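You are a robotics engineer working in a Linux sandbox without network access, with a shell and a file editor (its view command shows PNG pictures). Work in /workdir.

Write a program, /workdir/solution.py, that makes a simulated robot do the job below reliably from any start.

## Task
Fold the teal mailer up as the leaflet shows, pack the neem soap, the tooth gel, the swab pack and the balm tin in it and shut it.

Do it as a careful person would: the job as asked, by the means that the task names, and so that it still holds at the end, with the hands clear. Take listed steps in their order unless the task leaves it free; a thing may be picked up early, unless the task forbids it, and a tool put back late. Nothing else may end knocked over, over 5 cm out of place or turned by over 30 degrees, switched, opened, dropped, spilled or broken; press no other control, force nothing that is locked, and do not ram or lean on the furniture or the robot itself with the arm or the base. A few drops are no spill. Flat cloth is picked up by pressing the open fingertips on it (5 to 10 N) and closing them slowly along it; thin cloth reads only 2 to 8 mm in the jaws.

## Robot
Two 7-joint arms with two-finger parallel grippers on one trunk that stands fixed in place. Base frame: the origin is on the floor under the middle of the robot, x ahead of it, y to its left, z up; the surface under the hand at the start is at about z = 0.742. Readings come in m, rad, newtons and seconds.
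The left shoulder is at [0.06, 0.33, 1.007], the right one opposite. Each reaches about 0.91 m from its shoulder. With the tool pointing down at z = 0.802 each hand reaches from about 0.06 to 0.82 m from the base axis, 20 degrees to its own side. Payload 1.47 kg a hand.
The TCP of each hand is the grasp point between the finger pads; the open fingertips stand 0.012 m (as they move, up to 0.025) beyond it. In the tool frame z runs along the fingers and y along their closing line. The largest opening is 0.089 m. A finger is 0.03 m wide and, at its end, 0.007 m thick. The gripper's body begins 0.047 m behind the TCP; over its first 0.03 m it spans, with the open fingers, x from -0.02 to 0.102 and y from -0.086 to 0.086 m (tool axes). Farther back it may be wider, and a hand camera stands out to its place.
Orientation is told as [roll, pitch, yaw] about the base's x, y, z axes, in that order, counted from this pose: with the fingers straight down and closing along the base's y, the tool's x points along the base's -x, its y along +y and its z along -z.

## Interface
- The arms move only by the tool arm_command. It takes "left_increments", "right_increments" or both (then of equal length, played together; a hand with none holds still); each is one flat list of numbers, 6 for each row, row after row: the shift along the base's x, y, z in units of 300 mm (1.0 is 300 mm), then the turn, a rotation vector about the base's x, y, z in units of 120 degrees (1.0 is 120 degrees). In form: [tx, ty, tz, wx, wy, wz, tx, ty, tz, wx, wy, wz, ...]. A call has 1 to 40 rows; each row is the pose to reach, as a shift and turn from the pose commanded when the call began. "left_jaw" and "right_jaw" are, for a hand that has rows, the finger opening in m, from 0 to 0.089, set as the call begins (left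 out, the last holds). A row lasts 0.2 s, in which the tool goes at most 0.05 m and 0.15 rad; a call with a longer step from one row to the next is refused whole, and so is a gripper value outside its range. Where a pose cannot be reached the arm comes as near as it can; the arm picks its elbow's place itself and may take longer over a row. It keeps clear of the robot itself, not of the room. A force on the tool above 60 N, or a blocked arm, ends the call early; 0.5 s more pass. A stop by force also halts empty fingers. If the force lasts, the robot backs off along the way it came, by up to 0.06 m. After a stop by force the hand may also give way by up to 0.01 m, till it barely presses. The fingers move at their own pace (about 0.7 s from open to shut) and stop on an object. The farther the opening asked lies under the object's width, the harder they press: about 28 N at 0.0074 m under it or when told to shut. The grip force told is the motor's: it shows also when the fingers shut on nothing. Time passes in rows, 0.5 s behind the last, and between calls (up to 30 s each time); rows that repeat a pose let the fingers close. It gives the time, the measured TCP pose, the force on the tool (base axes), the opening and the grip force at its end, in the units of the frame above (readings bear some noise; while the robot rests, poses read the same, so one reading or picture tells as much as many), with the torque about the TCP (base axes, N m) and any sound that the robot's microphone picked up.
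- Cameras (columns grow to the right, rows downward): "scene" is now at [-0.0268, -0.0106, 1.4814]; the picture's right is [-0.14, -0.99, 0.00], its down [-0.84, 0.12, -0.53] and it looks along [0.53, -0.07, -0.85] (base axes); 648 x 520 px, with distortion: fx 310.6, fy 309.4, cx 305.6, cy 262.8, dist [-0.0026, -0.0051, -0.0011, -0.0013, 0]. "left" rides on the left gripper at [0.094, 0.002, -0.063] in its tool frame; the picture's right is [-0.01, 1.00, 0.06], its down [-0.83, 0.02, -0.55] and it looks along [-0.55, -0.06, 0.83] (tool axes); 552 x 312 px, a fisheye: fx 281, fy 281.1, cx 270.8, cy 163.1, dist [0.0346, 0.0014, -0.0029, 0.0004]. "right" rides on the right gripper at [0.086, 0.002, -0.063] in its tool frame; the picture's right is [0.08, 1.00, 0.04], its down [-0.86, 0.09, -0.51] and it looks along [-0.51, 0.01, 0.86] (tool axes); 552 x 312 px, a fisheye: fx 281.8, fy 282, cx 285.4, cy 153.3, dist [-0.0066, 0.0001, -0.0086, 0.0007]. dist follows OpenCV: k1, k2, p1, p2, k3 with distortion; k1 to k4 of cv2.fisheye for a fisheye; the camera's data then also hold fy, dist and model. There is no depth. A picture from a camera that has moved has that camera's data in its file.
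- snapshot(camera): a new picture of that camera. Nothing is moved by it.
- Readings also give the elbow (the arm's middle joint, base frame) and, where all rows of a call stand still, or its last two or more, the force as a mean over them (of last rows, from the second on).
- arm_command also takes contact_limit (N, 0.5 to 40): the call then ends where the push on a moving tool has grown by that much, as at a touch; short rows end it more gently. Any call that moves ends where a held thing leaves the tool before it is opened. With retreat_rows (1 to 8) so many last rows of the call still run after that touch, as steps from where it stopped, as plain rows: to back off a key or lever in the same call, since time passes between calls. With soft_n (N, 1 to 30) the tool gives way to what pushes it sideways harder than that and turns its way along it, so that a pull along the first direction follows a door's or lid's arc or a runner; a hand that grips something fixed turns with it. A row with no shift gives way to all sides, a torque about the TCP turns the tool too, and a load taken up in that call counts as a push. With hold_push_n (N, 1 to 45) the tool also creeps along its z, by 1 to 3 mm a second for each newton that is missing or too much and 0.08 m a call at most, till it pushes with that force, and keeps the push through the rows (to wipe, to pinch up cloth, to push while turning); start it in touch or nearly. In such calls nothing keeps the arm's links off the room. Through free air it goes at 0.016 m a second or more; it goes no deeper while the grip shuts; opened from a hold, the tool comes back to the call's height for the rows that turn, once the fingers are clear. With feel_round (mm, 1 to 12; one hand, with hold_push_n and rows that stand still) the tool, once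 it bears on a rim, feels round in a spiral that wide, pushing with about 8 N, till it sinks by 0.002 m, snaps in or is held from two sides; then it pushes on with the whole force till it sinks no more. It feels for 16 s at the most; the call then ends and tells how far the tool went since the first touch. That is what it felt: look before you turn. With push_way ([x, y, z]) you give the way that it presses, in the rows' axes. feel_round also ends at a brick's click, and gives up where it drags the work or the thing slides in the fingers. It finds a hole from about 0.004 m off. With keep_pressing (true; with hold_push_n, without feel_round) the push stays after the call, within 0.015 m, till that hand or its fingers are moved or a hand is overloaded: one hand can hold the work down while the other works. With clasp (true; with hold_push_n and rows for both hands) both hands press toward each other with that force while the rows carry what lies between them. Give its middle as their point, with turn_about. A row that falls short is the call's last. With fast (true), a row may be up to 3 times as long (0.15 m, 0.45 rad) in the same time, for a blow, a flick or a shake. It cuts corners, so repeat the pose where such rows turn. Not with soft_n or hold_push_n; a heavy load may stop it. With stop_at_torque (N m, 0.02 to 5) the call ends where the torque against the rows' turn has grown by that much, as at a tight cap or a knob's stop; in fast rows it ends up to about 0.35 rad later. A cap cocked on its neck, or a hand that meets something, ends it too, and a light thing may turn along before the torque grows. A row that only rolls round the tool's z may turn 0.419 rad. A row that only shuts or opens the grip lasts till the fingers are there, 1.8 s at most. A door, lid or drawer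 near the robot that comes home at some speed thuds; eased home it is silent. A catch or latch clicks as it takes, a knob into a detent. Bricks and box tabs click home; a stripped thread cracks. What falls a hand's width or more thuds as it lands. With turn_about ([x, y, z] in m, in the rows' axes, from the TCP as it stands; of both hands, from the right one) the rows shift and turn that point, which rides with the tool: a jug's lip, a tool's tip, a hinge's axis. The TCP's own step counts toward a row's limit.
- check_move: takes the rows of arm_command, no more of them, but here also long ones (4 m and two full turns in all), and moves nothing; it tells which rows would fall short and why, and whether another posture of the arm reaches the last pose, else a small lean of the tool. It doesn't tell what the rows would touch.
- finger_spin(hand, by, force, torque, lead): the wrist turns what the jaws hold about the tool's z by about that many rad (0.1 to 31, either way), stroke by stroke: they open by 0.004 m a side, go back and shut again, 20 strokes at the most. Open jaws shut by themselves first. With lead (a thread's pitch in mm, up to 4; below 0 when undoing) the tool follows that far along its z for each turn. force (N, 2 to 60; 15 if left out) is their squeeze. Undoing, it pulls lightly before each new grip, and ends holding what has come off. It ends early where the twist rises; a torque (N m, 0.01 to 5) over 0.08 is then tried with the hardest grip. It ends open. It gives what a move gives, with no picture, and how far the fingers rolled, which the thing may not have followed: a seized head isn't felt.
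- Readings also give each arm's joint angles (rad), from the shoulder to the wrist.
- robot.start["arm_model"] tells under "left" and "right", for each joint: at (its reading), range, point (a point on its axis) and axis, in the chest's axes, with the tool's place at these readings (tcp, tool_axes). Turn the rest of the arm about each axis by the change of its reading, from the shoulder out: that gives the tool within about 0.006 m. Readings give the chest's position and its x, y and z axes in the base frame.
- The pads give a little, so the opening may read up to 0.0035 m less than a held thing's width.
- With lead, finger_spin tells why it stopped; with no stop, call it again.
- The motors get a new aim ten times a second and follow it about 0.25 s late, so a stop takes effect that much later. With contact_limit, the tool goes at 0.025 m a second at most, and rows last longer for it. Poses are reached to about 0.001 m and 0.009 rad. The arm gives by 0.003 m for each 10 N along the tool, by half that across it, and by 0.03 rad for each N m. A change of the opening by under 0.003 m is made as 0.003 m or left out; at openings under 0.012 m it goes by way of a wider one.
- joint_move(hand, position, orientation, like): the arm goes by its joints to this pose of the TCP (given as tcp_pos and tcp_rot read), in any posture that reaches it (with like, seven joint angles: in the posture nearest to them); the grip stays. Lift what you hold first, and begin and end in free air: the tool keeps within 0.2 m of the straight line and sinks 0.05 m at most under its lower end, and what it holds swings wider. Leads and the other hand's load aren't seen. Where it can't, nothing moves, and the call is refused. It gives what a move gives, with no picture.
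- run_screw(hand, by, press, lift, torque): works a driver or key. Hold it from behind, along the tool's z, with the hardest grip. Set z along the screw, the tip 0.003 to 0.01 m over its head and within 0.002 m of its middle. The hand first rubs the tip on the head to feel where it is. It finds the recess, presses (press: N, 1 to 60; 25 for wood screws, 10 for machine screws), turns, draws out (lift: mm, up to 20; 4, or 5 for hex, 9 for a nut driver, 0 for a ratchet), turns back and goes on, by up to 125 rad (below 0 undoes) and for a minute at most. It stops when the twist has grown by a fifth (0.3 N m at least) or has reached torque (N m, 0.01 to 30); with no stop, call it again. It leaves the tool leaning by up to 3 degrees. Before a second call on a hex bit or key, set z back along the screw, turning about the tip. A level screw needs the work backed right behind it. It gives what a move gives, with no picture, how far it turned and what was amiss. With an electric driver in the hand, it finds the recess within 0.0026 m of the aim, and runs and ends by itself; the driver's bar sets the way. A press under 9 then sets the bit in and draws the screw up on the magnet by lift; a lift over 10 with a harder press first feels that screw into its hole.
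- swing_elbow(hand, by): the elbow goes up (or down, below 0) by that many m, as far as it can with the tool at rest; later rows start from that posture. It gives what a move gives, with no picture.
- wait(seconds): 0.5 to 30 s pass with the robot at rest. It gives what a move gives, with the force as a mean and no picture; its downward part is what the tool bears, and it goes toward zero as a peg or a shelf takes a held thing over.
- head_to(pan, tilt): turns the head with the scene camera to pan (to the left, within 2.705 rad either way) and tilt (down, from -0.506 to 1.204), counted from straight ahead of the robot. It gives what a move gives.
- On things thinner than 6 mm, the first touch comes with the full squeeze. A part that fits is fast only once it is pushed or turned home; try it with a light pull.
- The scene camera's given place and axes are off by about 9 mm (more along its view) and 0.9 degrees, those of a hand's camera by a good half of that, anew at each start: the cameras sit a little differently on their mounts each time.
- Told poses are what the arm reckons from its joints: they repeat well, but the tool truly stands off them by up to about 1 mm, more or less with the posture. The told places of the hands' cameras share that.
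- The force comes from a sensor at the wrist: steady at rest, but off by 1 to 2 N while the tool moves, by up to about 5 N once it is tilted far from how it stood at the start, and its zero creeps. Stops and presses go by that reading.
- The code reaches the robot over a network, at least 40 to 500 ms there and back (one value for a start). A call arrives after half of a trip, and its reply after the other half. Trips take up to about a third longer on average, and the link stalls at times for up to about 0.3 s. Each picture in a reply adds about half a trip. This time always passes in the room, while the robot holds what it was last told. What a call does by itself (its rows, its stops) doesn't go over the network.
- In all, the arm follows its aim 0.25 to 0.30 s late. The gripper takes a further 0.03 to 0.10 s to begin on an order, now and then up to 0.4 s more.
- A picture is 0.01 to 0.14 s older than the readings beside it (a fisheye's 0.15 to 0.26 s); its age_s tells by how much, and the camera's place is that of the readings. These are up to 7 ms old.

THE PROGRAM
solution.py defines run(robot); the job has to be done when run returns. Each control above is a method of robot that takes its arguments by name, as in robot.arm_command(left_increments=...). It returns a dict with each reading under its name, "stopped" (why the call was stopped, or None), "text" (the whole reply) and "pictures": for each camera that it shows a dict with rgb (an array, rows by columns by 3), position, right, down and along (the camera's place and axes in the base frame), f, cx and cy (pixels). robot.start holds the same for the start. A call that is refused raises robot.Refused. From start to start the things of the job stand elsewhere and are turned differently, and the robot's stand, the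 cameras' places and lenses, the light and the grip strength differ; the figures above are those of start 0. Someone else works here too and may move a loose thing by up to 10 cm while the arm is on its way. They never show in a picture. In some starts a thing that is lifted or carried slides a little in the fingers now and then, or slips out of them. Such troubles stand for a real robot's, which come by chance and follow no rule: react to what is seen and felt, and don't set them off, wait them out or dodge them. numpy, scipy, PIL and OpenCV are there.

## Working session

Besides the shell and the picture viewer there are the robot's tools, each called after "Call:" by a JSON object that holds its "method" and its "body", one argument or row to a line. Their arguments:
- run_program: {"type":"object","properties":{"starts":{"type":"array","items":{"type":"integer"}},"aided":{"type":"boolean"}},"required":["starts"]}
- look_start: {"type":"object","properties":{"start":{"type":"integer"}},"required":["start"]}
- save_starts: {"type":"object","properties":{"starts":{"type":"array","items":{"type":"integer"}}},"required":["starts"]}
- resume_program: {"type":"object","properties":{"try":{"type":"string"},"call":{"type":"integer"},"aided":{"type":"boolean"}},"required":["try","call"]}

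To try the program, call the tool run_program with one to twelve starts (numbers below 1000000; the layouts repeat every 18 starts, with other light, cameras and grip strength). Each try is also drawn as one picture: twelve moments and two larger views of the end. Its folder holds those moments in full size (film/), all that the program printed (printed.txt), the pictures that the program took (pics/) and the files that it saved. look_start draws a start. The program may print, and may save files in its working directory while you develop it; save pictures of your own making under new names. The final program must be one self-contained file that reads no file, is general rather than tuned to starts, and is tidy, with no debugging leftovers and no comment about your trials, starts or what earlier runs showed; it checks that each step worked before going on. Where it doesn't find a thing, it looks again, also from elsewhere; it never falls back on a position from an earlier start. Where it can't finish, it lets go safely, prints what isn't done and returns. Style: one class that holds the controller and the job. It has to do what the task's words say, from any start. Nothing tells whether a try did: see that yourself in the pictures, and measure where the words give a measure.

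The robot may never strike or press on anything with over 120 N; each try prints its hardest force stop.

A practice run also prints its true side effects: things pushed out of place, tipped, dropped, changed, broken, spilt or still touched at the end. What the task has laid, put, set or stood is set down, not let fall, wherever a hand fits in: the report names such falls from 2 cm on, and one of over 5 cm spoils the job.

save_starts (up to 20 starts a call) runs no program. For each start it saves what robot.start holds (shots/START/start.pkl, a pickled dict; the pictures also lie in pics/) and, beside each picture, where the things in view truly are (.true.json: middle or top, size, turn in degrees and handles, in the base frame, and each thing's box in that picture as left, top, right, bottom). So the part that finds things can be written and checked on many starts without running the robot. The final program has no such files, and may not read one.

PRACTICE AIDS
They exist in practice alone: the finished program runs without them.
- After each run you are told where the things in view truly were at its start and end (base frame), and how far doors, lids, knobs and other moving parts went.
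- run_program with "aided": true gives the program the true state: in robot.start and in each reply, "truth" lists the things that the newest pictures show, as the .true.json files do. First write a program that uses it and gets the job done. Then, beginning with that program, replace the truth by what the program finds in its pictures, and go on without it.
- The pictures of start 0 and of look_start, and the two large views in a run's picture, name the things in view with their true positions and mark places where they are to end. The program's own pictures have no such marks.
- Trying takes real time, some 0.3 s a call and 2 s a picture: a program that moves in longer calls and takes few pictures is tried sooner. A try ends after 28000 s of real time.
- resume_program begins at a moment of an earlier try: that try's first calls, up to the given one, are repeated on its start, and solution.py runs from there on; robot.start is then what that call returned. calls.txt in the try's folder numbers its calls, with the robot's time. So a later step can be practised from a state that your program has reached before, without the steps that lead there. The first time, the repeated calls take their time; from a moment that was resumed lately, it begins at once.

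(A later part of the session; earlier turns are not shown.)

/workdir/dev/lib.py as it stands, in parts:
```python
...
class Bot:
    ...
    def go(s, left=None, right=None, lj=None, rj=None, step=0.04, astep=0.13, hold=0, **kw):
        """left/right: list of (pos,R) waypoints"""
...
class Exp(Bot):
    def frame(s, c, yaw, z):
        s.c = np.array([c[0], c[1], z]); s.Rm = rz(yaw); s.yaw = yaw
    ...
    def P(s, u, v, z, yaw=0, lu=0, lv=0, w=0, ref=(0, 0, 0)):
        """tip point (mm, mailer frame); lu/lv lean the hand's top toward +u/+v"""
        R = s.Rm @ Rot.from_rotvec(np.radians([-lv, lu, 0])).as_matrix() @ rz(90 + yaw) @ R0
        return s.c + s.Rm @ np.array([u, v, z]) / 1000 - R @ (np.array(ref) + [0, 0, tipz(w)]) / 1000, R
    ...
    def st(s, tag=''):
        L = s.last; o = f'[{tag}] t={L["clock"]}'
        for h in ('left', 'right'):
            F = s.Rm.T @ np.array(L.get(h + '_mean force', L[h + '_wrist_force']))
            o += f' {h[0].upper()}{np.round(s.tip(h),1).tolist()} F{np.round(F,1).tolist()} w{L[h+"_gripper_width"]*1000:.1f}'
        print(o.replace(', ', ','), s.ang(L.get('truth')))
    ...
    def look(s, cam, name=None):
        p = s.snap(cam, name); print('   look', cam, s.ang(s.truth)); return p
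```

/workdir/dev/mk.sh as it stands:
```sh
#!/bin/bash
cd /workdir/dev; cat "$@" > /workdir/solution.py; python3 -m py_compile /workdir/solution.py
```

```bash
cd /workdir && head -26 runs/003_start0/printed.txt
```

```text
[] t=2.3 L[-70.3,20.4,60.2] F[0.1,0.0,0.4] w0.0 R[50.4,-125.4,59.8] F[0.1,-0.1,0.0] w0.0 M[0, 0, 2] y-0 t0 
[L] t=4.0 L[-69.6,19.7,9.8] F[-0.0,0.3,-0.2] w0.0 R[50.7,-125.1,60.2] F[0.0,-0.3,0.1] w0.0 M[0, 0, 2] y-0 t0 
[L] t=5.4 L[-70.0,19.4,6.3] F[-0.2,-0.1,0.3] w0.0 R[50.7,-125.1,60.2] F[0.0,-0.3,0.1] w0.0 M[0, 0, 2] y-0 t0 
[L] t=6.8 L[-69.6,19.5,5.2] F[-0.0,0.0,0.4] w0.0 R[50.8,-125.0,60.2] F[0.0,-0.3,0.1] w0.0 M[0, 0, 2] y-0 t0 
[L] t=8.2 L[-69.6,19.8,4.9] F[-0.1,-0.2,2.3] w0.0 R[50.7,-125.1,60.2] F[0.1,-0.3,0.1] w0.0 M[0, 0, 2] y-0 t0 
[L] t=9.7 L[-69.7,19.7,4.5] F[-0.3,-0.9,5.1] w0.0 R[50.7,-125.1,60.2] F[0.0,-0.3,0.1] w0.0 M[0, 0, 2] y-0 t0 
[R] t=11.3 L[-69.7,19.7,4.5] F[-0.3,-0.9,5.2] w0.0 R[50.9,-125.0,5.0] F[-0.1,0.0,-0.2] w0.0 M[0, 0, 2] y-0 t0 
[R] t=12.8 L[-69.7,19.7,4.5] F[-0.3,-0.9,5.1] w0.0 R[50.7,-125.1,0.6] F[0.1,0.1,0.1] w0.0 M[0, 0, 2] y-0 t0 
[R] t=14.2 L[-69.7,19.7,4.5] F[-0.3,-0.8,5.0] w0.0 R[49.7,-125.2,0.0] F[0.2,-0.0,0.4] w0.0 M[0, 0, 2] y-0 t0 
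[R] t=15.6 L[-69.7,19.7,4.5] F[-0.3,-0.7,5.0] w0.0 R[50.1,-125.0,-0.1] F[0.2,-0.1,2.6] w0.0 M[0, 0, 2] y-0 t0 
[R] t=17.1 L[-69.7,19.7,4.5] F[-0.2,-0.8,5.1] w0.0 R[50.1,-125.2,0.9] F[0.2,-0.0,0.3] w0.0 M[0, 0, 2] y-0 t0 
   look right M[0, 0, 2] y-0 t0 
[push] t=19.0 L[-69.7,19.7,4.5] F[-0.2,-0.7,5.1] w0.0 R[49.7,-119.6,1.3] F[0.2,0.2,0.1] w0.0 M[0, 0, 2] y-0 t0 
[push] t=20.4 L[-69.7,19.7,4.5] F[-0.2,-0.7,5.1] w0.0 R[49.6,-117.7,1.2] F[0.1,-0.0,0.0] w0.0 M[0, 0, 2] y-0 t0 
[push] t=21.9 L[-69.7,19.8,4.5] F[-0.2,-0.7,5.1] w0.0 R[49.8,-116.6,1.3] F[0.1,-0.0,0.1] w0.0 M[0, 0, 2] y-0 t0 
[push] t=23.3 L[-69.6,19.9,4.5] F[-0.2,-0.7,5.1] w0.0 R[49.8,-116.6,1.3] F[0.0,-0.0,0.1] w0.0 M[0, 0, 2] y-0 t0 
[push] t=24.7 L[-69.7,19.8,4.5] F[-0.2,-0.7,5.1] w0.0 R[49.9,-115.7,1.2] F[0.1,0.0,0.1] w0.0 M[0, 0, 2] y-0 t0 
[arc5] t=26.2 L[-69.6,19.9,4.5] F[-0.2,-0.7,5.0] w0.0 R[50.3,-116.0,4.6] F[0.1,-0.0,-0.0] w0.0 M[0, 0, 2] y-0 t0 
[arc15] t=27.6 L[-69.6,19.9,4.5] F[-0.2,-0.6,5.1] w0.0 R[50.2,-114.6,12.8] F[0.1,0.0,0.0] w0.0 M[0, 0, 2] y-0 t0 
[arc25] t=29.1 L[-69.6,19.9,4.5] F[-0.2,-0.6,5.0] w0.0 R[50.1,-111.5,21.0] F[0.2,-0.1,-0.1] w0.0 M[0, 0, 2] y-0 t0 
[arc35] t=30.5 L[-69.6,19.9,4.5] F[-0.2,-0.6,5.0] w0.0 R[50.0,-107.6,27.9] F[0.1,-0.1,-0.0] w0.0 M[0, 0, 2] y-0 t0 
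[arc45] t=32.0 L[-69.6,19.9,4.5] F[-0.2,-0.7,5.0] w0.0 R[49.9,-101.4,34.4] F[0.2,-0.1,0.0] w0.0 M[0, 0, 2] y-0 t0 
[arc55] t=33.4 L[-69.6,19.9,4.5] F[-0.2,-0.6,5.0] w0.0 R[50.4,-95.1,39.2] F[-0.2,-0.0,-0.1] w0.0 M[0, 0, 2] y-0 t0 
   look right M[0, 0, 2] y-0 t0 
[bend60] t=35.5 L[-69.6,19.9,4.5] F[-0.2,-0.6,5.0] w0.0 R[50.1,-83.9,26.7] F[-0.1,-0.2,0.0] w0.0 M[0, 0, 2] y-0 t0 
[free] t=37.7 L[-69.6,19.9,4.5] F[-0.1,-0.5,4.9] w0.0 R[50.2,-125.3,26.5] F[0.3,-0.1,-0.1] w0.0 M[0, 0, 2] y-0 t0 
```

```bash
cd /workdir && cat > dev/e2.py <<'E'
def run(robot):
    b = Exp(robot); b.frame([0.463, 0.0128], -99.6, 0.7423); P = b.P
    b.go(left=P(-70, 20, 60, lu=-25), right=P(50, -125, 60), lj=0.0, rj=0.0)
    b.go(left=P(-70, 20, 0.5, lu=-25), right=P(50, -125, 0.3), step=0.02); b.st('L')
    b.look('right')
    for v in np.arange(-101, -92, 1.0):
        b.go(right=P(50, v, 0.3, ref=(-15, 0, 0)), hold=2); b.st('push')
        if np.linalg.norm(b.last['right_wrist_force'][:2]) > 4: break
    L = -52.4 - v
    for a in (3, 6, 10, 15, 25, 35, 45, 55):
        r = np.radians(a)
        b.go(right=P(50, -52.4 - L * np.cos(r), 0.3 + L * np.sin(r), ref=(-15, 0, 0)), hold=2); b.st(f'arc{a}')
    b.look('right')
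E
dev/mk.sh lib.py e2.py
```

```text
(no output)
```

Call:
{"method": "run_program", "body": {
  "starts": [0],
  "aided": true
}}

```text
start 0: the program ran to its end; ended at 29 s after 21 calls; force stops 0; side effects: parcel is still touched; picture: runs/004_start0/film.png
truly, at the start (base frame, m): teal mailer middle [0.463, 0.013, 0.744], turned -100.0 degrees; neem soap middle [0.455, -0.401, 0.753], turned 117.0 degrees; teal mailer inside top [0.467, 0.012, 0.745], turned -100.0 degrees; tooth gel middle [0.404, 0.303, 0.753], turned -53.0 degrees; swab pack middle [0.54, -0.229, 0.751], turned -70.0 degrees; balm tin middle [0.566, 0.267, 0.752], turned 33.0 degrees; teal mailer right wall top middle [0.438, -0.136, 0.744], turned to 0.0 degrees (shut 90.0, open 0.0); teal mailer right inner wall middle [0.434, -0.163, 0.744], turned to 0.0 degrees (shut 90.0, open 0.0); teal mailer right outer wall middle [0.443, -0.109, 0.744], turned to 0.0 degrees (shut 90.0, open 0.0); teal mailer right back ear middle [0.518, -0.116, 0.744], turned to 0.0 degrees (shut 90.0, open 0.0); teal mailer right front ear middle [0.369, -0.091, 0.744], turned to -0.0 degrees (shut 90.0, open 0.0); teal mailer left front ear middle [0.408, 0.141, 0.744], turned to -0.0 degrees (shut 90.0, open 0.0); teal mailer left inner wall middle [0.493, 0.188, 0.744], turned to 0.0 degrees (shut 90.0, open 0.0); teal mailer left wall top middle [0.488, 0.161, 0.744], turned to 0.0 degrees (shut 90.0, open 0.0); teal mailer left outer wall middle [0.483, 0.134, 0.744], turned to 0.0 degrees (shut 90.0, open 0.0); teal mailer right lid wing middle [0.597, -0.116, 0.744], turned to 0.0 degrees (shut 90.0, open 0.0)
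truly, at the end (base frame, m): teal mailer middle [0.468, 0.01, 0.744], turned -96.0 degrees; neem soap middle [0.455, -0.401, 0.753], turned 117.0 degrees; teal mailer inside top [0.472, 0.01, 0.745], turned -96.0 degrees; tooth gel middle [0.404, 0.303, 0.753], turned -53.0 degrees; swab pack middle [0.54, -0.229, 0.751], turned -70.0 degrees; balm tin middle [0.566, 0.267, 0.752], turned 33.0 degrees; teal mailer left outer wall middle [0.482, 0.132, 0.744], turned to 0.0 degrees (shut 90.0, open 0.0); teal mailer left back ear middle [0.557, 0.118, 0.744], turned to 0.0 degrees (shut 90.0, open 0.0); teal mailer front wall middle [0.392, 0.018, 0.744], turned to -0.0 degrees (shut 90.0, open 0.0); teal mailer left wall top middle [0.485, 0.16, 0.744], turned to -0.0 degrees (shut 90.0, open 0.0); teal mailer right front ear middle [0.38, -0.098, 0.744], turned to 0.0 degrees (shut 90.0, open 0.0); teal mailer back wall middle [0.545, 0.001, 0.744], turned to 0.0 degrees (shut 90.0, open 0.0); teal mailer left inner wall middle [0.488, 0.187, 0.744], turned to -0.0 degrees (shut 90.0, open 0.0); teal mailer left front ear middle [0.406, 0.135, 0.744], turned to 0.0 degrees (shut 90.0, open 0.0); teal mailer left lid wing middle [0.633, 0.097, 0.744], turned to 0.0 degrees (shut 90.0, open 0.0); teal mailer right outer wall middle [0.455, -0.112, 0.744], turned to 0.0 degrees (shut 90.0, open 0.0)
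truly, parts that move: teal mailer right wall top turns from 90 (shut) to 0 (open) degrees: 0 at the start, 0 to 0 on the way, 0 at the end; teal mailer right inner wall turns from 90 (shut) to 0 (open) degrees: 0 at the start, 0 to 0 on the way, 0 at the end; teal mailer right outer wall turns from 90 (shut) to 0 (open) degrees: 0 at the start, 0 to 0 on the way, 0 at the end; teal mailer right back ear turns from 90 (shut) to 0 (open) degrees: 0 at the start, 0 to 0 on the way, 0 at the end; teal mailer right front ear turns from 90 (shut) to 0 (open) degrees: -0 at the start, -0 to -0 on the way, 0 at the end; teal mailer left front ear turns from 90 (shut) to 0 (open) degrees: -0 at the start, -0 to -0 on the way, 0 at the end; teal mailer left inner wall turns from 90 (shut) to 0 (open) degrees: 0 at the start, 0 to 0 on the way, -0 at the end; teal mailer left wall top turns from 90 (shut) to 0 (open) degrees: 0 at the start, 0 to 0 on the way, -0 at the end
[L] t=3.8 L[-69.2,20.9,4.3] F[-0.5,-1.7,8.4] w0.0 R[49.9,-124.8,0.3] F[0.2,-0.2,0.0] w0.0 M[0, 0, 2] y-0 t0 
   look right M[0, 0, 2] y-0 t0 
[push] t=5.6 L[-69.1,21.0,4.2] F[-0.3,-1.5,9.3] w0.0 R[50.0,-116.3,0.4] F[0.2,0.1,0.0] w0.0 M[0, 0, 2] y-0 t0 
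[push] t=7.1 L[-69.3,21.1,4.2] F[-0.3,-1.4,9.2] w0.0 R[49.9,-115.0,0.7] F[0.1,-1.2,0.3] w0.0 M[1, 0, 2] y1 t0 
[push] t=8.5 L[-69.3,21.2,4.2] F[-0.2,-1.1,9.1] w0.0 R[50.0,-114.6,0.8] F[0.1,-1.7,0.3] w0.0 M[1, 1, 2] y1 t0 
[push] t=9.9 L[-69.3,21.4,4.2] F[-0.2,-0.8,9.0] w0.0 R[50.0,-113.5,0.2] F[0.0,-2.0,0.5] w0.0 M[0, 2, 2] y1 t0 
[push] t=11.4 L[-69.2,21.4,4.0] F[-0.1,-0.6,9.0] w0.0 R[50.1,-112.4,0.4] F[-0.0,-1.9,0.3] w0.0 M[1, 2, 2] y2 t0 
[push] t=12.8 L[-69.2,21.5,4.0] F[-0.1,-0.4,8.8] w0.0 R[50.2,-111.4,0.5] F[0.0,-1.8,0.2] w0.0 M[1, 3, 2] y2 t0 
[push] t=14.3 L[-69.2,21.6,4.0] F[-0.1,-0.2,8.8] w0.0 R[50.2,-110.6,0.6] F[0.1,-1.9,0.3] w0.0 M[1, 4, 2] y3 t0 
[push] t=15.7 L[-69.3,21.6,4.0] F[-0.1,-0.1,8.8] w0.0 R[50.3,-109.3,0.3] F[0.2,-2.1,0.5] w0.0 M[2, 4, 2] y3 t0 
[push] t=17.1 L[-69.4,21.7,4.0] F[-0.2,-0.0,8.8] w0.0 R[50.3,-108.4,0.4] F[-0.0,-2.0,0.2] w0.0 M[2, 5, 2] y3 t0 
[arc3] t=18.6 L[-69.4,21.7,4.0] F[-0.2,-0.0,8.8] w0.0 R[50.4,-107.6,2.3] F[0.2,-1.6,-0.0] w0.0 M[2, 5, 2] y4 t0 
[arc6] t=20.1 L[-69.4,21.7,4.0] F[-0.2,-0.1,8.8] w0.0 R[50.8,-107.8,4.5] F[0.1,0.0,-0.0] w0.0 M[2, 5, 2] y4 t0 
[arc10] t=21.5 L[-69.4,21.7,4.0] F[-0.2,-0.1,8.8] w0.0 R[50.6,-106.8,7.4] F[0.2,0.0,0.1] w0.0 M[2, 5, 2] y4 t0 
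[arc15] t=22.9 L[-69.4,21.7,4.0] F[-0.2,-0.1,8.8] w0.0 R[50.8,-105.9,10.5] F[0.2,0.0,-0.0] w0.0 M[2, 5, 2] y4 t0 
[arc25] t=24.4 L[-69.4,21.7,4.0] F[-0.2,-0.1,8.8] w0.0 R[49.7,-103.9,17.6] F[0.1,-0.0,0.0] w0.0 M[2, 5, 2] y4 t0 
[arc35] t=25.8 L[-69.4,21.7,4.0] F[-0.2,-0.1,8.8] w0.0 R[50.6,-100.4,24.0] F[-0.0,-0.1,0.2] w0.0 M[2, 5, 2] y4 t0 
[arc45] t=27.3 L[-69.4,21.7,4.0] F[-0.2,-0.1,8.8] w0.0 R[50.3,-96.2,28.9] F[0.2,-0.1,0.0] w0.0 M[2, 5, 2] y4 t0 
[arc55] t=28.7 L[-69.4,21.7,4.0] F[-0.2,-0.1,8.8] w0.0 R[50.2,-90.5,33.8] F[0.1,-0.1,0.0] w0.0 M[2, 5, 2] y4 t0 
   look right M[2, 5, 2] y4 t0
```

```bash
cd /workdir && cat >> dev/lib.py <<'E'
import builtins
_log = open('log.txt', 'w')
def print(*a):
    builtins.print(*a, file=_log, flush=True)
E
cat > dev/e2.py <<'E'
def run(robot):
    b = Exp(robot); b.frame([0.463, 0.0128], -99.6, 0.7423); P = b.P
    b.go(left=[P(-170, 0, 150, yaw=y, w=89) for y in (0, 90, 180, 270)], right=[P(170, -60, 150, yaw=-y, w=89) for y in (0, 90, 180, 270)])
    b.go(left=P(-50, 0, 30, yaw=270, lu=-10, w=85), right=P(70, -110, 30, yaw=90, lv=-8, w=89, ref=(0, -44.4, 0)), lj=0.085)
    print(b.last['left_joint angles'], b.last['right_joint angles']); b.st()
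    ref = (0, 44.4, 0)
    b.go(right=P(70, -110, 30, yaw=90, lv=-8, w=89, ref=ref)); b.st()
    b.go(left=P(-50, 0, 0, yaw=270, lu=-10, w=85), right=P(70, -110, 1.2, yaw=90, lv=-8, w=89, ref=ref), step=0.02); b.st('L')
    b.look('right')
    for v in np.arange(-102, -94, 1.0):
        b.go(right=P(70, v, 1.2, yaw=90, lv=-8, w=89, ref=ref), hold=2); b.st('push')
        if np.linalg.norm(b.last['right_wrist_force'][:2]) > 4: break
    L = -52.4 - v
    for a in (3, 6, 10, 15, 25, 35, 45, 55):
        r = np.radians(a)
        b.go(right=P(70, -52.4 - L * np.cos(r), 1.2 + L * np.sin(r), yaw=90, lv=-8, w=89, ref=ref), hold=2); b.st(f'arc{a}')
    b.look('right')
    for a in (60, 90, 110, 130, 150):
        r = np.radians(a)
        b.go(right=P(70, -52.4 - 25 / np.tan(r) - 1.5 / np.sin(r), 26.5, yaw=90, lv=-8, w=89, ref=ref), hold=2, step=0.01); b.st(f'bend{a}')
        b.go(right=P(70, -90, 26.5, yaw=90, lv=-8, w=89, ref=ref), hold=2, step=0.01); b.st(f'free')
    b.look('right')
    for k in range(3):
        b.last = robot.wait(seconds=10); b.st('wait')
E
dev/mk.sh lib.py e2.py
```

```text
(no output)
```

Call:
{"method": "run_program", "body": {
  "starts": [0],
  "aided": true
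}}

```text
start 0: the program ran to its end; ended at 96 s after 37 calls; force stops 0; side effects: parcel is still touched; picture: runs/005_start0/film.png
truly, at the start (base frame, m): teal mailer middle [0.463, 0.013, 0.744], turned -100.0 degrees; neem soap middle [0.455, -0.401, 0.753], turned 117.0 degrees; teal mailer inside top [0.467, 0.012, 0.745], turned -100.0 degrees; tooth gel middle [0.404, 0.303, 0.753], turned -53.0 degrees; swab pack middle [0.54, -0.229, 0.751], turned -70.0 degrees; balm tin middle [0.566, 0.267, 0.752], turned 33.0 degrees; teal mailer right wall top middle [0.438, -0.136, 0.744], turned to 0.0 degrees (shut 90.0, open 0.0); teal mailer right inner wall middle [0.434, -0.163, 0.744], turned to 0.0 degrees (shut 90.0, open 0.0); teal mailer right outer wall middle [0.443, -0.109, 0.744], turned to 0.0 degrees (shut 90.0, open 0.0); teal mailer right back ear middle [0.518, -0.116, 0.744], turned to 0.0 degrees (shut 90.0, open 0.0); teal mailer right front ear middle [0.369, -0.091, 0.744], turned to -0.0 degrees (shut 90.0, open 0.0); teal mailer left front ear middle [0.408, 0.141, 0.744], turned to -0.0 degrees (shut 90.0, open 0.0); teal mailer left inner wall middle [0.493, 0.188, 0.744], turned to 0.0 degrees (shut 90.0, open 0.0); teal mailer left wall top middle [0.488, 0.161, 0.744], turned to 0.0 degrees (shut 90.0, open 0.0); teal mailer left outer wall middle [0.483, 0.134, 0.744], turned to 0.0 degrees (shut 90.0, open 0.0); teal mailer right lid wing middle [0.597, -0.116, 0.744], turned to 0.0 degrees (shut 90.0, open 0.0)
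truly, at the end (base frame, m): teal mailer middle [0.463, 0.013, 0.744], turned -100.0 degrees; neem soap middle [0.455, -0.401, 0.753], turned 117.0 degrees; teal mailer inside top [0.467, 0.012, 0.745], turned -100.0 degrees; tooth gel middle [0.404, 0.303, 0.753], turned -53.0 degrees; swab pack middle [0.54, -0.229, 0.751], turned -70.0 degrees; balm tin middle [0.566, 0.267, 0.752], turned 33.0 degrees; teal mailer right front ear middle [0.369, -0.091, 0.744], turned to -0.0 degrees (shut 90.0, open 0.0); teal mailer left outer wall middle [0.484, 0.134, 0.744], turned to 0.0 degrees (shut 90.0, open 0.0); teal mailer right outer wall middle [0.443, -0.109, 0.744], turned to -0.0 degrees (shut 90.0, open 0.0); teal mailer front wall middle [0.388, 0.025, 0.744], turned to 0.0 degrees (shut 90.0, open 0.0); teal mailer back wall middle [0.539, 0.0, 0.744], turned to -0.0 degrees (shut 90.0, open 0.0); teal mailer left wall top middle [0.488, 0.161, 0.744], turned to -0.0 degrees (shut 90.0, open 0.0); teal mailer left back ear middle [0.558, 0.116, 0.744], turned to 0.0 degrees (shut 90.0, open 0.0); teal mailer left front ear middle [0.408, 0.141, 0.744], turned to 0.0 degrees (shut 90.0, open 0.0); teal mailer right wall top middle [0.438, -0.136, 0.744], turned to 0.0 degrees (shut 90.0, open 0.0); teal mailer left inner wall middle [0.493, 0.188, 0.744], turned to -0.0 degrees (shut 90.0, open 0.0)
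truly, parts that move: teal mailer right wall top turns from 90 (shut) to 0 (open) degrees: 0 at the start, 0 to 0 on the way, 0 at the end; teal mailer right inner wall turns from 90 (shut) to 0 (open) degrees: 0 at the start, 0 to 0 on the way, 0 at the end; teal mailer right outer wall turns from 90 (shut) to 0 (open) degrees: 0 at the start, 0 to 0 on the way, -0 at the end; teal mailer right back ear turns from 90 (shut) to 0 (open) degrees: 0 at the start, 0 to 0 on the way, -0 at the end; teal mailer right front ear turns from 90 (shut) to 0 (open) degrees: -0 at the start, -0 to -0 on the way, -0 at the end; teal mailer left front ear turns from 90 (shut) to 0 (open) degrees: -0 at the start, -0 to -0 on the way, 0 at the end; teal mailer left inner wall turns from 90 (shut) to 0 (open) degrees: 0 at the start, 0 to 0 on the way, -0 at the end; teal mailer left wall top turns from 90 (shut) to 0 (open) degrees: 0 at the start, 0 to 0 on the way, -0 at the end
```

```bash
cd /workdir && cat $(ls -d runs/* | tail -1)/log.txt
```

```text
[1.642, 0.806, -1.222, 2.135, 1.175, 1.014, 1.14] [0.557, 0.084, 0.354, 2.609, -0.386, 0.412, 3.0]
[] t=12.8 L[-50.1,-0.7,29.9] F[-0.2,-0.2,-0.1] w84.8 R[69.9,-153.3,23.7] F[0.1,0.1,0.1] w88.7 M[0, 0, 2] y-0 t0 
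[] t=15.0 L[-50.1,-0.6,29.9] F[-0.1,-0.2,0.0] w84.8 R[70.5,-66.3,36.3] F[0.2,0.1,0.2] w88.7 M[0, 0, 2] y-0 t0 
[L] t=16.3 L[-49.7,1.0,5.8] F[1.4,-2.1,11.5] w86.8 R[69.8,-66.2,7.6] F[0.3,-0.0,0.2] w88.7 M[0, 0, 2] y-0 t0 
   look right M[0, 0, 2] y-0 t0 
[push] t=18.1 L[-49.8,1.1,5.8] F[0.0,-3.0,11.1] w87.1 R[69.6,-58.8,7.6] F[0.4,0.1,0.3] w88.7 M[0, 0, 2] y-0 t0 
[push] t=19.8 L[-49.8,1.1,5.8] F[0.0,-3.0,11.1] w87.1 R[69.6,-57.2,8.1] F[0.3,-0.1,0.0] w88.7 M[0, 0, 2] y-0 t0 
[push] t=21.4 L[-49.8,1.2,5.7] F[0.0,-2.9,11.1] w86.8 R[69.7,-56.3,8.3] F[0.4,-0.2,0.7] w88.7 M[0, 0, 2] y-0 t0 
[push] t=22.8 L[-49.8,1.2,5.7] F[0.0,-2.8,11.0] w86.8 R[69.5,-55.8,8.5] F[0.8,-0.9,3.2] w88.7 M[0, 0, 2] y-0 t0 
[push] t=24.2 L[-49.8,1.2,5.7] F[0.0,-2.8,11.0] w86.8 R[69.6,-55.5,8.6] F[-0.2,-1.2,3.3] w88.7 M[0, 0, 2] y-0 t0 
[push] t=25.7 L[-49.8,1.2,5.7] F[0.0,-2.8,11.0] w86.8 R[68.9,-54.0,9.1] F[0.3,-1.3,4.0] w88.7 M[0, 0, 2] y-0 t0 
[push] t=27.3 L[-49.8,1.2,5.7] F[0.0,-2.7,11.0] w86.8 R[69.2,-52.9,9.0] F[0.3,-1.9,5.2] w88.7 M[0, 0, 2] y-0 t0 
[push] t=28.7 L[-49.8,1.2,5.7] F[0.0,-2.7,11.0] w86.8 R[69.0,-52.2,9.2] F[0.2,-2.0,5.3] w88.7 M[0, 0, 2] y-0 t0 
[arc3] t=30.1 L[-49.8,1.2,5.7] F[0.0,-2.8,11.0] w86.8 R[70.0,-51.6,9.8] F[-0.5,-1.0,1.8] w88.7 M[0, 0, 2] y-0 t0 
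[arc6] t=31.6 L[-49.8,1.2,5.7] F[0.0,-2.8,11.0] w86.8 R[70.2,-50.5,11.8] F[0.3,-0.3,-0.1] w88.7 M[0, 0, 2] y-0 t0 
[arc10] t=33.0 L[-49.8,1.3,5.7] F[0.0,-2.8,11.0] w86.8 R[70.2,-51.0,14.6] F[0.3,-0.3,-0.1] w88.7 M[0, 0, 2] y-0 t0 
[arc15] t=34.4 L[-49.8,1.3,5.7] F[-0.0,-2.7,11.0] w86.8 R[70.0,-50.2,18.3] F[0.2,0.1,0.0] w88.7 M[0, 0, 2] y-0 t0 
[arc25] t=35.9 L[-49.8,1.3,5.7] F[0.0,-2.7,11.0] w86.8 R[70.3,-47.1,25.7] F[0.3,-0.2,-0.1] w88.7 M[0, 0, 2] y-0 t0 
[arc35] t=37.5 L[-49.7,1.3,5.7] F[0.1,-2.6,11.0] w86.8 R[70.2,-43.1,31.9] F[0.2,0.0,-0.1] w88.7 M[0, 0, 2] y-0 t0 
[arc45] t=38.9 L[-49.7,1.3,5.7] F[0.1,-2.6,10.9] w86.8 R[70.4,-38.9,37.8] F[0.1,-0.1,0.0] w88.7 M[0, 0, 2] y-0 t0 
[arc55] t=40.3 L[-49.7,1.3,5.7] F[0.0,-2.5,11.0] w86.8 R[70.3,-33.0,42.6] F[0.0,0.1,0.1] w88.7 M[0, 0, 2] y-0 t0 
   look right M[0, 0, 2] y-0 t0 
[bend60] t=42.4 L[-49.7,1.3,5.7] F[0.0,-2.5,11.0] w86.8 R[70.4,-25.0,32.9] F[0.1,-0.1,0.0] w88.7 M[0, 0, 2] y-0 t0 
[free] t=44.4 L[-49.8,1.4,5.7] F[0.0,-2.5,11.0] w86.8 R[69.9,-46.1,32.6] F[0.0,-0.1,-0.1] w88.7 M[0, 0, 2] y-0 t0 
[bend90] t=46.4 L[-49.8,1.4,5.7] F[0.0,-2.4,11.0] w86.8 R[70.7,-10.3,32.3] F[0.3,0.1,0.0] w88.7 M[0, 0, 2] y-0 t0 
[free] t=48.5 L[-49.8,1.4,5.7] F[-0.0,-2.4,11.0] w86.8 R[70.2,-46.5,32.2] F[0.1,-0.2,0.1] w88.7 M[0, 0, 2] y-0 t0 
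[bend110] t=50.7 L[-49.8,1.4,5.7] F[-0.0,-2.4,11.0] w86.8 R[70.2,-1.0,32.7] F[-0.0,0.0,-0.0] w88.7 M[0, 0, 2] y-0 t0 
[free] t=52.9 L[-49.8,1.4,5.8] F[-0.1,-2.3,10.9] w86.8 R[70.1,-46.3,32.4] F[0.2,0.0,-0.2] w88.7 M[0, 0, 2] y-0 t0 
[bend130] t=55.4 L[-49.8,1.5,5.8] F[-0.0,-2.3,10.9] w86.8 R[69.4,10.3,33.0] F[0.0,0.1,0.1] w88.7 M[0, 0, 2] y-0 t0 
[free] t=57.8 L[-49.8,1.5,5.8] F[-0.1,-2.3,10.9] w86.8 R[69.8,-46.1,32.5] F[0.1,0.1,-0.2] w88.7 M[0, 0, 2] y-0 t0 
[bend150] t=60.7 L[-49.8,1.5,5.8] F[-0.1,-2.3,10.9] w86.8 R[70.7,31.1,32.3] F[0.2,0.1,-0.0] w88.7 M[0, 0, 2] y-0 t0 
[free] t=63.5 L[-49.8,1.5,5.8] F[-0.1,-2.2,10.8] w86.8 R[69.9,-46.3,32.6] F[0.1,-0.1,-0.2] w88.7 M[0, 0, 2] y-0 t0 
   look right M[0, 0, 2] y-0 t0 
[wait] t=74.7 L[-49.8,1.5,5.8] F[-0.1,-2.2,10.8] w86.8 R[69.9,-46.3,32.5] F[0.2,0.0,-0.2] w88.7 M[0, 0, 2] y-0 t0 
[wait] t=85.5 L[-49.8,1.5,5.8] F[-0.1,-2.2,10.8] w86.8 R[69.9,-46.3,32.5] F[0.1,0.1,-0.2] w88.7 M[0, 0, 2] y-0 t0 
[wait] t=96.3 L[-49.7,1.7,5.7] F[-0.1,-2.1,10.7] w86.8 R[69.9,-46.3,32.5] F[0.2,0.0,-0.2] w88.7 M[0, 0, 2] y-0 t0 
```

```bash
cd /workdir && cat > dev/e2.py <<'E'
def run(robot):
    b = Exp(robot); b.frame([0.463, 0.0128], -99.6, 0.7423); P = b.P
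    b.go(left=[P(-170, 0, 150, yaw=y, w=89) for y in (0, 90, 180, 270)], right=[P(170, -60, 150, yaw=-y, w=89) for y in (0, 90, 180, 270)])
    b.go(left=P(-50, 0, 30, yaw=270, lu=-10, w=85), right=P(70, -110, 30, yaw=90, w=89), lj=0.085)
    b.go(left=P(-50, 0, -4, yaw=270, lu=-10, w=85), step=0.02); b.st('L')
    b.look('right')
    def trial(name, z0, fmax, **k):
        print('=====', name)
        b.go(right=P(70, -110, 40, **k), rj=k['w'] / 1000, hold=3)
        b.go(right=P(70, -108, z0, **k), step=0.02, hold=2); b.st('down')
        for v in np.arange(-102, -94, 1.0):
            b.go(right=P(70, v, z0, **k), hold=2); b.st('push')
            if np.linalg.norm(b.last['right_wrist_force'][:2]) > fmax: break
        L = -52.4 - v
        for a in (2, 4, 6, 10, 15):
            r = np.radians(a)
            b.go(right=P(70, -52.4 - L * np.cos(r), z0 + L * np.sin(r), **k), hold=2); b.st(f'arc{a}')
        b.go(right=P(70, -115, 15, **k), hold=2); b.st('off')
    trial('pad', -0.7, 6, yaw=90, lv=-4, w=89, ref=(0, 44.4, 0))
    trial('outer', -0.5, 6, yaw=90, w=0, ref=(0, -7, 0))
    trial('side', -0.5, 6, yaw=180, w=0, ref=(15, 0, 0))
E
dev/mk.sh lib.py e2.py
```

```text
(no output)
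```

Call:
{"method": "run_program", "body": {
  "starts": [0],
  "aided": true
}}

```text
start 0: the program ran to its end; ended at 88 s after 53 calls; force stops 0; side effects: parcel is still touched; picture: runs/006_start0/film.png
truly, at the start (base frame, m): teal mailer middle [0.463, 0.013, 0.744], turned -100.0 degrees; neem soap middle [0.455, -0.401, 0.753], turned 117.0 degrees; teal mailer inside top [0.467, 0.012, 0.745], turned -100.0 degrees; tooth gel middle [0.404, 0.303, 0.753], turned -53.0 degrees; swab pack middle [0.54, -0.229, 0.751], turned -70.0 degrees; balm tin middle [0.566, 0.267, 0.752], turned 33.0 degrees; teal mailer right wall top middle [0.438, -0.136, 0.744], turned to 0.0 degrees (shut 90.0, open 0.0); teal mailer right inner wall middle [0.434, -0.163, 0.744], turned to 0.0 degrees (shut 90.0, open 0.0); teal mailer right outer wall middle [0.443, -0.109, 0.744], turned to 0.0 degrees (shut 90.0, open 0.0); teal mailer right back ear middle [0.518, -0.116, 0.744], turned to 0.0 degrees (shut 90.0, open 0.0); teal mailer right front ear middle [0.369, -0.091, 0.744], turned to -0.0 degrees (shut 90.0, open 0.0); teal mailer left front ear middle [0.408, 0.141, 0.744], turned to -0.0 degrees (shut 90.0, open 0.0); teal mailer left inner wall middle [0.493, 0.188, 0.744], turned to 0.0 degrees (shut 90.0, open 0.0); teal mailer left wall top middle [0.488, 0.161, 0.744], turned to 0.0 degrees (shut 90.0, open 0.0); teal mailer left outer wall middle [0.483, 0.134, 0.744], turned to 0.0 degrees (shut 90.0, open 0.0); teal mailer right lid wing middle [0.597, -0.116, 0.744], turned to 0.0 degrees (shut 90.0, open 0.0)
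truly, at the end (base frame, m): teal mailer middle [0.467, 0.013, 0.744], turned -98.0 degrees; neem soap middle [0.455, -0.401, 0.753], turned 117.0 degrees; teal mailer inside top [0.471, 0.012, 0.745], turned -98.0 degrees; tooth gel middle [0.404, 0.303, 0.753], turned -53.0 degrees; swab pack middle [0.54, -0.229, 0.751], turned -70.0 degrees; balm tin middle [0.566, 0.267, 0.752], turned 33.0 degrees; teal mailer left outer wall middle [0.484, 0.135, 0.744], turned to 0.0 degrees (shut 90.0, open 0.0); teal mailer right front ear middle [0.376, -0.093, 0.744], turned to 0.0 degrees (shut 90.0, open 0.0); teal mailer front wall middle [0.391, 0.023, 0.744], turned to 0.7 degrees (shut 90.0, open 0.0); teal mailer back wall middle [0.543, 0.002, 0.744], turned to 0.0 degrees (shut 90.0, open 0.0); teal mailer left wall top middle [0.488, 0.162, 0.744], turned to -0.0 degrees (shut 90.0, open 0.0); teal mailer left front ear middle [0.408, 0.14, 0.744], turned to 0.0 degrees (shut 90.0, open 0.0); teal mailer left back ear middle [0.558, 0.119, 0.744], turned to 0.0 degrees (shut 90.0, open 0.0); teal mailer left inner wall middle [0.492, 0.189, 0.744], turned to -0.0 degrees (shut 90.0, open 0.0); teal mailer right outer wall middle [0.45, -0.109, 0.744], turned to 0.0 degrees (shut 90.0, open 0.0); teal mailer lid middle [0.618, -0.008, 0.744], turned to -0.0 degrees (shut 90.0, open 0.0)
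truly, parts that move: teal mailer right wall top turns from 90 (shut) to 0 (open) degrees: 0 at the start, 0 to 0 on the way, -0 at the end; teal mailer right inner wall turns from 90 (shut) to 0 (open) degrees: 0 at the start, 0 to 0 on the way, 0 at the end; teal mailer right outer wall turns from 90 (shut) to 0 (open) degrees: 0 at the start, 0 to 0 on the way, 0 at the end; teal mailer right back ear turns from 90 (shut) to 0 (open) degrees: 0 at the start, 0 to 0 on the way, 0 at the end; teal mailer right front ear turns from 90 (shut) to 0 (open) degrees: -0 at the start, -0 to -0 on the way, 0 at the end; teal mailer left front ear turns from 90 (shut) to 0 (open) degrees: -0 at the start, -0 to -0 on the way, 0 at the end; teal mailer left inner wall turns from 90 (shut) to 0 (open) degrees: 0 at the start, 0 to 0 on the way, -0 at the end; teal mailer left wall top turns from 90 (shut) to 0 (open) degrees: 0 at the start, 0 to 0 on the way, -0 at the end
```

```bash
cd /workdir && cat $(ls -d runs/* | tail -1)/log.txt | sed 's/t=.* R\[/R[/'
```

```text
[L] R[70.0,-110.1,30.1] F[0.3,-0.0,0.1] w88.7 M[0, 0, 2] y-0 t0 
   look right M[0, 0, 2] y-0 t0 
===== pad
[down] R[70.2,-63.9,3.2] F[0.4,-0.0,1.8] w88.7 M[0, 0, 2] y-0 t0 
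[push] R[69.8,-58.6,3.1] F[0.4,-1.7,3.2] w88.7 M[0, 0, 2] y-0 t0 
[push] R[69.7,-57.5,3.0] F[0.3,-1.7,3.2] w88.7 M[0, 0, 2] y-0 t0 
[push] R[69.4,-56.5,3.0] F[0.7,-1.7,3.1] w88.7 M[0, 0, 2] y-0 t0 
[push] R[69.4,-56.4,2.9] F[-0.4,-3.4,3.1] w88.7 M[0, 0, 2] y-0 t0 
[push] R[69.5,-55.4,3.0] F[-0.1,-4.0,3.6] w88.7 M[0, 1, 2] y1 t0 
[push] R[69.6,-55.3,3.1] F[-0.1,-4.9,3.8] w89.3 M[0, 1, 2] y1 t0 
[push] R[69.6,-53.8,3.2] F[0.3,-4.7,3.9] w89.3 M[-1, 2, 2] y1 t0 
[push] R[69.6,-53.7,3.2] F[0.0,-5.0,3.9] w89.3 M[-1, 2, 2] y1 t0 
[arc2] R[70.3,-51.9,3.5] F[-0.2,-2.7,0.2] w88.7 M[-1, 3, 2] y2 t0 
[arc4] R[70.4,-50.0,6.0] F[0.1,-0.7,0.3] w88.7 M[-1, 3, 2] y2 t0 
[arc6] R[70.3,-50.4,7.0] F[-0.1,-0.1,-0.2] w88.7 M[-1, 3, 2] y2 t0 
[arc10] R[70.3,-50.6,9.8] F[0.2,-0.0,-0.0] w88.7 M[-1, 3, 2] y2 t0 
[arc15] R[70.2,-49.5,13.7] F[0.3,-0.0,0.1] w88.7 M[-1, 3, 2] y2 t0 
[off] R[70.6,-70.6,17.8] F[0.3,-0.3,0.1] w88.7 M[-1, 3, 2] y2 t0 
===== outer
[down] R[70.0,-115.1,0.2] F[0.1,0.1,1.1] w0.0 M[-1, 3, 2] y2 t0 
[push] R[69.7,-109.3,0.1] F[0.1,-0.7,2.6] w0.0 M[-1, 3, 2] y2 t0 
[push] R[70.2,-108.3,0.2] F[-0.1,-0.0,0.5] w0.0 M[-1, 3, 2] y2 t0 
[push] R[69.4,-107.3,0.0] F[-0.4,-0.3,2.2] w0.0 M[-1, 3, 2] y2 t0 
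[push] R[70.0,-106.2,0.1] F[-0.0,-0.5,2.0] w0.0 M[-1, 3, 2] y2 t0 
[push] R[70.4,-105.1,-0.1] F[0.0,-0.6,1.8] w0.0 M[-1, 3, 2] y2 t0 
[push] R[70.2,-104.1,0.1] F[0.2,-0.1,0.5] w0.0 M[-1, 3, 2] y2 t0 
[push] R[69.8,-103.3,0.1] F[-0.2,-0.5,2.1] w0.0 M[-1, 3, 2] y2 t0 
[push] R[70.2,-102.6,-0.1] F[0.4,-1.1,2.2] w0.0 M[-1, 3, 2] y2 t0 
[arc2] R[70.2,-101.0,2.5] F[0.3,-0.9,0.8] w0.0 M[-1, 3, 2] y2 t0 
[arc4] R[70.2,-102.1,2.7] F[0.0,0.0,-0.0] w0.0 M[-1, 3, 2] y2 t0 
[arc6] R[70.2,-102.4,3.9] F[-0.0,-0.1,-0.1] w0.0 M[-1, 3, 2] y2 t0 
[arc10] R[70.4,-101.3,7.0] F[0.2,0.1,0.0] w0.0 M[-1, 3, 2] y2 t0 
[arc15] R[70.7,-100.7,10.6] F[0.1,0.0,-0.1] w0.0 M[-1, 3, 2] y2 t0 
[off] R[70.6,-121.9,15.3] F[0.1,-0.2,0.0] w0.0 M[-1, 3, 2] y2 t0 
===== side
[down] R[69.9,-122.8,0.0] F[-0.1,-0.2,1.7] w0.0 M[-1, 4, 2] y2 t0 
[push] R[69.8,-116.5,-0.1] F[0.1,-0.2,2.1] w0.0 M[-1, 4, 2] y2 t0 
[push] R[70.3,-115.6,0.1] F[0.2,-0.2,0.6] w0.0 M[-1, 4, 2] y2 t0 
[push] R[69.7,-115.0,-0.2] F[-0.2,-0.5,2.0] w0.0 M[-1, 4, 2] y2 t0 
[push] R[70.9,-114.0,0.0] F[-0.1,-0.1,0.5] w0.0 M[-1, 4, 2] y2 t0 
[push] R[70.4,-112.9,0.1] F[-0.5,-0.5,2.0] w0.0 M[-1, 4, 2] y2 t0 
[push] R[70.5,-112.1,0.1] F[-0.0,-0.1,0.4] w0.0 M[-1, 4, 2] y2 t0 
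[push] R[70.0,-111.1,-0.1] F[-0.4,-0.5,2.3] w0.0 M[-1, 4, 2] y2 t0 
[push] R[70.5,-110.9,0.0] F[0.3,-1.3,1.0] w0.0 M[-1, 4, 2] y2 t0 
[arc2] R[70.6,-110.8,0.8] F[0.0,-2.5,-0.5] w0.0 M[-1, 4, 2] y2 t0 
[arc4] R[70.5,-110.1,2.7] F[0.2,-2.3,0.0] w0.0 M[-1, 4, 2] y2 t0 FW=1
[arc6] R[70.5,-109.1,4.0] F[0.2,-0.7,0.0] w0.0 M[-1, 4, 2] y2 t0 FW=1
[arc10] R[70.4,-109.0,6.7] F[0.1,-0.0,-0.0] w0.0 M[-1, 4, 2] y2 t0 FW=1
[arc15] R[70.5,-108.0,11.1] F[0.2,0.1,0.0] w0.0 M[-1, 4, 2] y2 t0 FW=1
[off] R[70.5,-129.7,15.3] F[0.0,-0.1,0.1] w0.0 M[-1, 4, 2] y2 t0 FW=1
```

```bash
cd /workdir && cat > dev/e2.py <<'E'
def run(robot):
    b = Exp(robot); b.frame([0.463, 0.0128], -99.6, 0.7423); P = b.P
    b.go(left=[P(-170, 0, 150, yaw=y, w=89) for y in (0, 90, 180, 270)], right=P(170, -100, 100), lj=0.0, rj=0.0)
    b.go(left=P(30, 42, 30, yaw=270, lu=-15, lv=10), right=P(30, -125, 30))
    b.go(left=P(30, 42, -4, yaw=270, lu=-15, lv=10), step=0.02); b.st('L')
    b.look('right')
    k = dict(yaw=0, w=0, ref=(-15, 0, 0)); z0 = -0.3; U = 30
    b.go(right=P(U, -108, z0, **k), step=0.02, hold=2); b.st('down')
    for v in np.arange(-101, -94, 1.0):
        b.go(right=P(U, v, z0, **k), hold=2); b.st('push')
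        if np.linalg.norm(b.last['right_wrist_force'][:2]) > 7: break
    L = -52.4 - v
    for a in (2, 4, 6, 10, 15, 20, 30, 40):
        r = np.radians(a)
        b.go(right=P(U, -52.4 - L * np.cos(r), z0 + L * np.sin(r), **k), hold=2); b.st(f'arc{a}')
    b.go(right=P(U, -115, 15, **k), hold=2); b.st('off')
    b.look('right')
    b.go(right=P(U, -110, 10, **k));
    b.go(right=P(U, -80, 10, **k), step=0.005, hold=2); b.st('low push')
    for a in (60, 90, 110, 130, 145):
        r = np.radians(a)
        b.go(right=P(U, -52.4 - max(25 / np.tan(r), 49 * np.cos(r) if a < 90 else -99) - 1.5 / np.sin(r), 26.5, **k), hold=2, step=0.01); b.st(f'bend{a}')
        b.go(right=P(U, -100, 26.5, **k), hold=2, step=0.01); b.st(f'free')
    b.look('right')
    for k in range(2):
        b.last = robot.wait(seconds=10); b.st('wait')
E
dev/mk.sh lib.py e2.py
```

```text
(no output)
```

Call:
{"method": "run_program", "body": {
  "starts": [0],
  "aided": true
}}

```text
start 0: the program ran to its end; ended at 88 s after 38 calls; force stops 0; side effects: parcel is still touched; picture: runs/007_start0/film.png
truly, at the start (base frame, m): teal mailer middle [0.463, 0.013, 0.744], turned -100.0 degrees; neem soap middle [0.455, -0.401, 0.753], turned 117.0 degrees; teal mailer inside top [0.467, 0.012, 0.745], turned -100.0 degrees; tooth gel middle [0.404, 0.303, 0.753], turned -53.0 degrees; swab pack middle [0.54, -0.229, 0.751], turned -70.0 degrees; balm tin middle [0.566, 0.267, 0.752], turned 33.0 degrees; teal mailer right wall top middle [0.438, -0.136, 0.744], turned to 0.0 degrees (shut 90.0, open 0.0); teal mailer right inner wall middle [0.434, -0.163, 0.744], turned to 0.0 degrees (shut 90.0, open 0.0); teal mailer right outer wall middle [0.443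, -0.109, 0.744], turned to 0.0 degrees (shut 90.0, open 0.0); teal mailer right back ear middle [0.518, -0.116, 0.744], turned to 0.0 degrees (shut 90.0, open 0.0); teal mailer right front ear middle [0.369, -0.091, 0.744], turned to -0.0 degrees (shut 90.0, open 0.0); teal mailer left front ear middle [0.408, 0.141, 0.744], turned to -0.0 degrees (shut 90.0, open 0.0); teal mailer left inner wall middle [0.493, 0.188, 0.744], turned to 0.0 degrees (shut 90.0, open 0.0); teal mailer left wall top middle [0.488, 0.161, 0.744], turned to 0.0 degrees (shut 90.0, open 0.0); teal mailer left outer wall middle [0.483, 0.134, 0.744], turned to 0.0 degrees (shut 90.0, open 0.0); teal mailer right lid wing middle [0.597, -0.116, 0.744], turned to 0.0 degrees (shut 90.0, open 0.0)
truly, at the end (base frame, m): teal mailer middle [0.466, 0.011, 0.744], turned -98.0 degrees; neem soap middle [0.455, -0.401, 0.753], turned 117.0 degrees; teal mailer inside top [0.47, 0.01, 0.745], turned -98.0 degrees; tooth gel middle [0.404, 0.303, 0.753], turned -53.0 degrees; swab pack middle [0.54, -0.229, 0.751], turned -70.0 degrees; balm tin middle [0.566, 0.267, 0.752], turned 33.0 degrees; teal mailer back wall middle [0.542, 0.0, 0.744], turned to 0.1 degrees (shut 90.0, open 0.0); teal mailer front wall middle [0.39, 0.022, 0.744], turned to 0.9 degrees (shut 90.0, open 0.0); teal mailer right back ear middle [0.524, -0.116, 0.744], turned to 0.0 degrees (shut 90.0, open 0.0); teal mailer lid middle [0.617, -0.011, 0.744], turned to 0.3 degrees (shut 90.0, open 0.0); teal mailer right front ear middle [0.374, -0.094, 0.744], turned to -0.0 degrees (shut 90.0, open 0.0); teal mailer right outer wall middle [0.448, -0.111, 0.744], turned to 0.6 degrees (shut 90.0, open 0.0); teal mailer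 right lid wing middle [0.603, -0.115, 0.744], turned to 0.0 degrees (shut 90.0, open 0.0); teal mailer right wall top middle [0.444, -0.138, 0.744], turned to -0.0 degrees (shut 90.0, open 0.0); teal mailer left back ear middle [0.558, 0.116, 0.744], turned to 0.0 degrees (shut 90.0, open 0.0); teal mailer left outer wall middle [0.483, 0.133, 0.744], turned to 0.6 degrees (shut 90.0, open 0.0)
truly, parts that move: teal mailer right wall top turns from 90 (shut) to 0 (open) degrees: 0 at the start, 0 to 0 on the way, -0 at the end; teal mailer right inner wall turns from 90 (shut) to 0 (open) degrees: 0 at the start, 0 to 0 on the way, 0 at the end; teal mailer right outer wall turns from 90 (shut) to 0 (open) degrees: 0 at the start, 0 to 0.6 on the way, 0.6 at the end; teal mailer right back ear turns from 90 (shut) to 0 (open) degrees: 0 at the start, 0 to 0 on the way, 0 at the end; teal mailer right front ear turns from 90 (shut) to 0 (open) degrees: -0 at the start, -0 to -0 on the way, -0 at the end; teal mailer left front ear turns from 90 (shut) to 0 (open) degrees: -0 at the start, -0 to -0 on the way, -0 at the end; teal mailer left inner wall turns from 90 (shut) to 0 (open) degrees: 0 at the start, 0 to 0 on the way, 0 at the end; teal mailer left wall top turns from 90 (shut) to 0 (open) degrees: 0 at the start, 0 to 0 on the way, 0 at the end
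```

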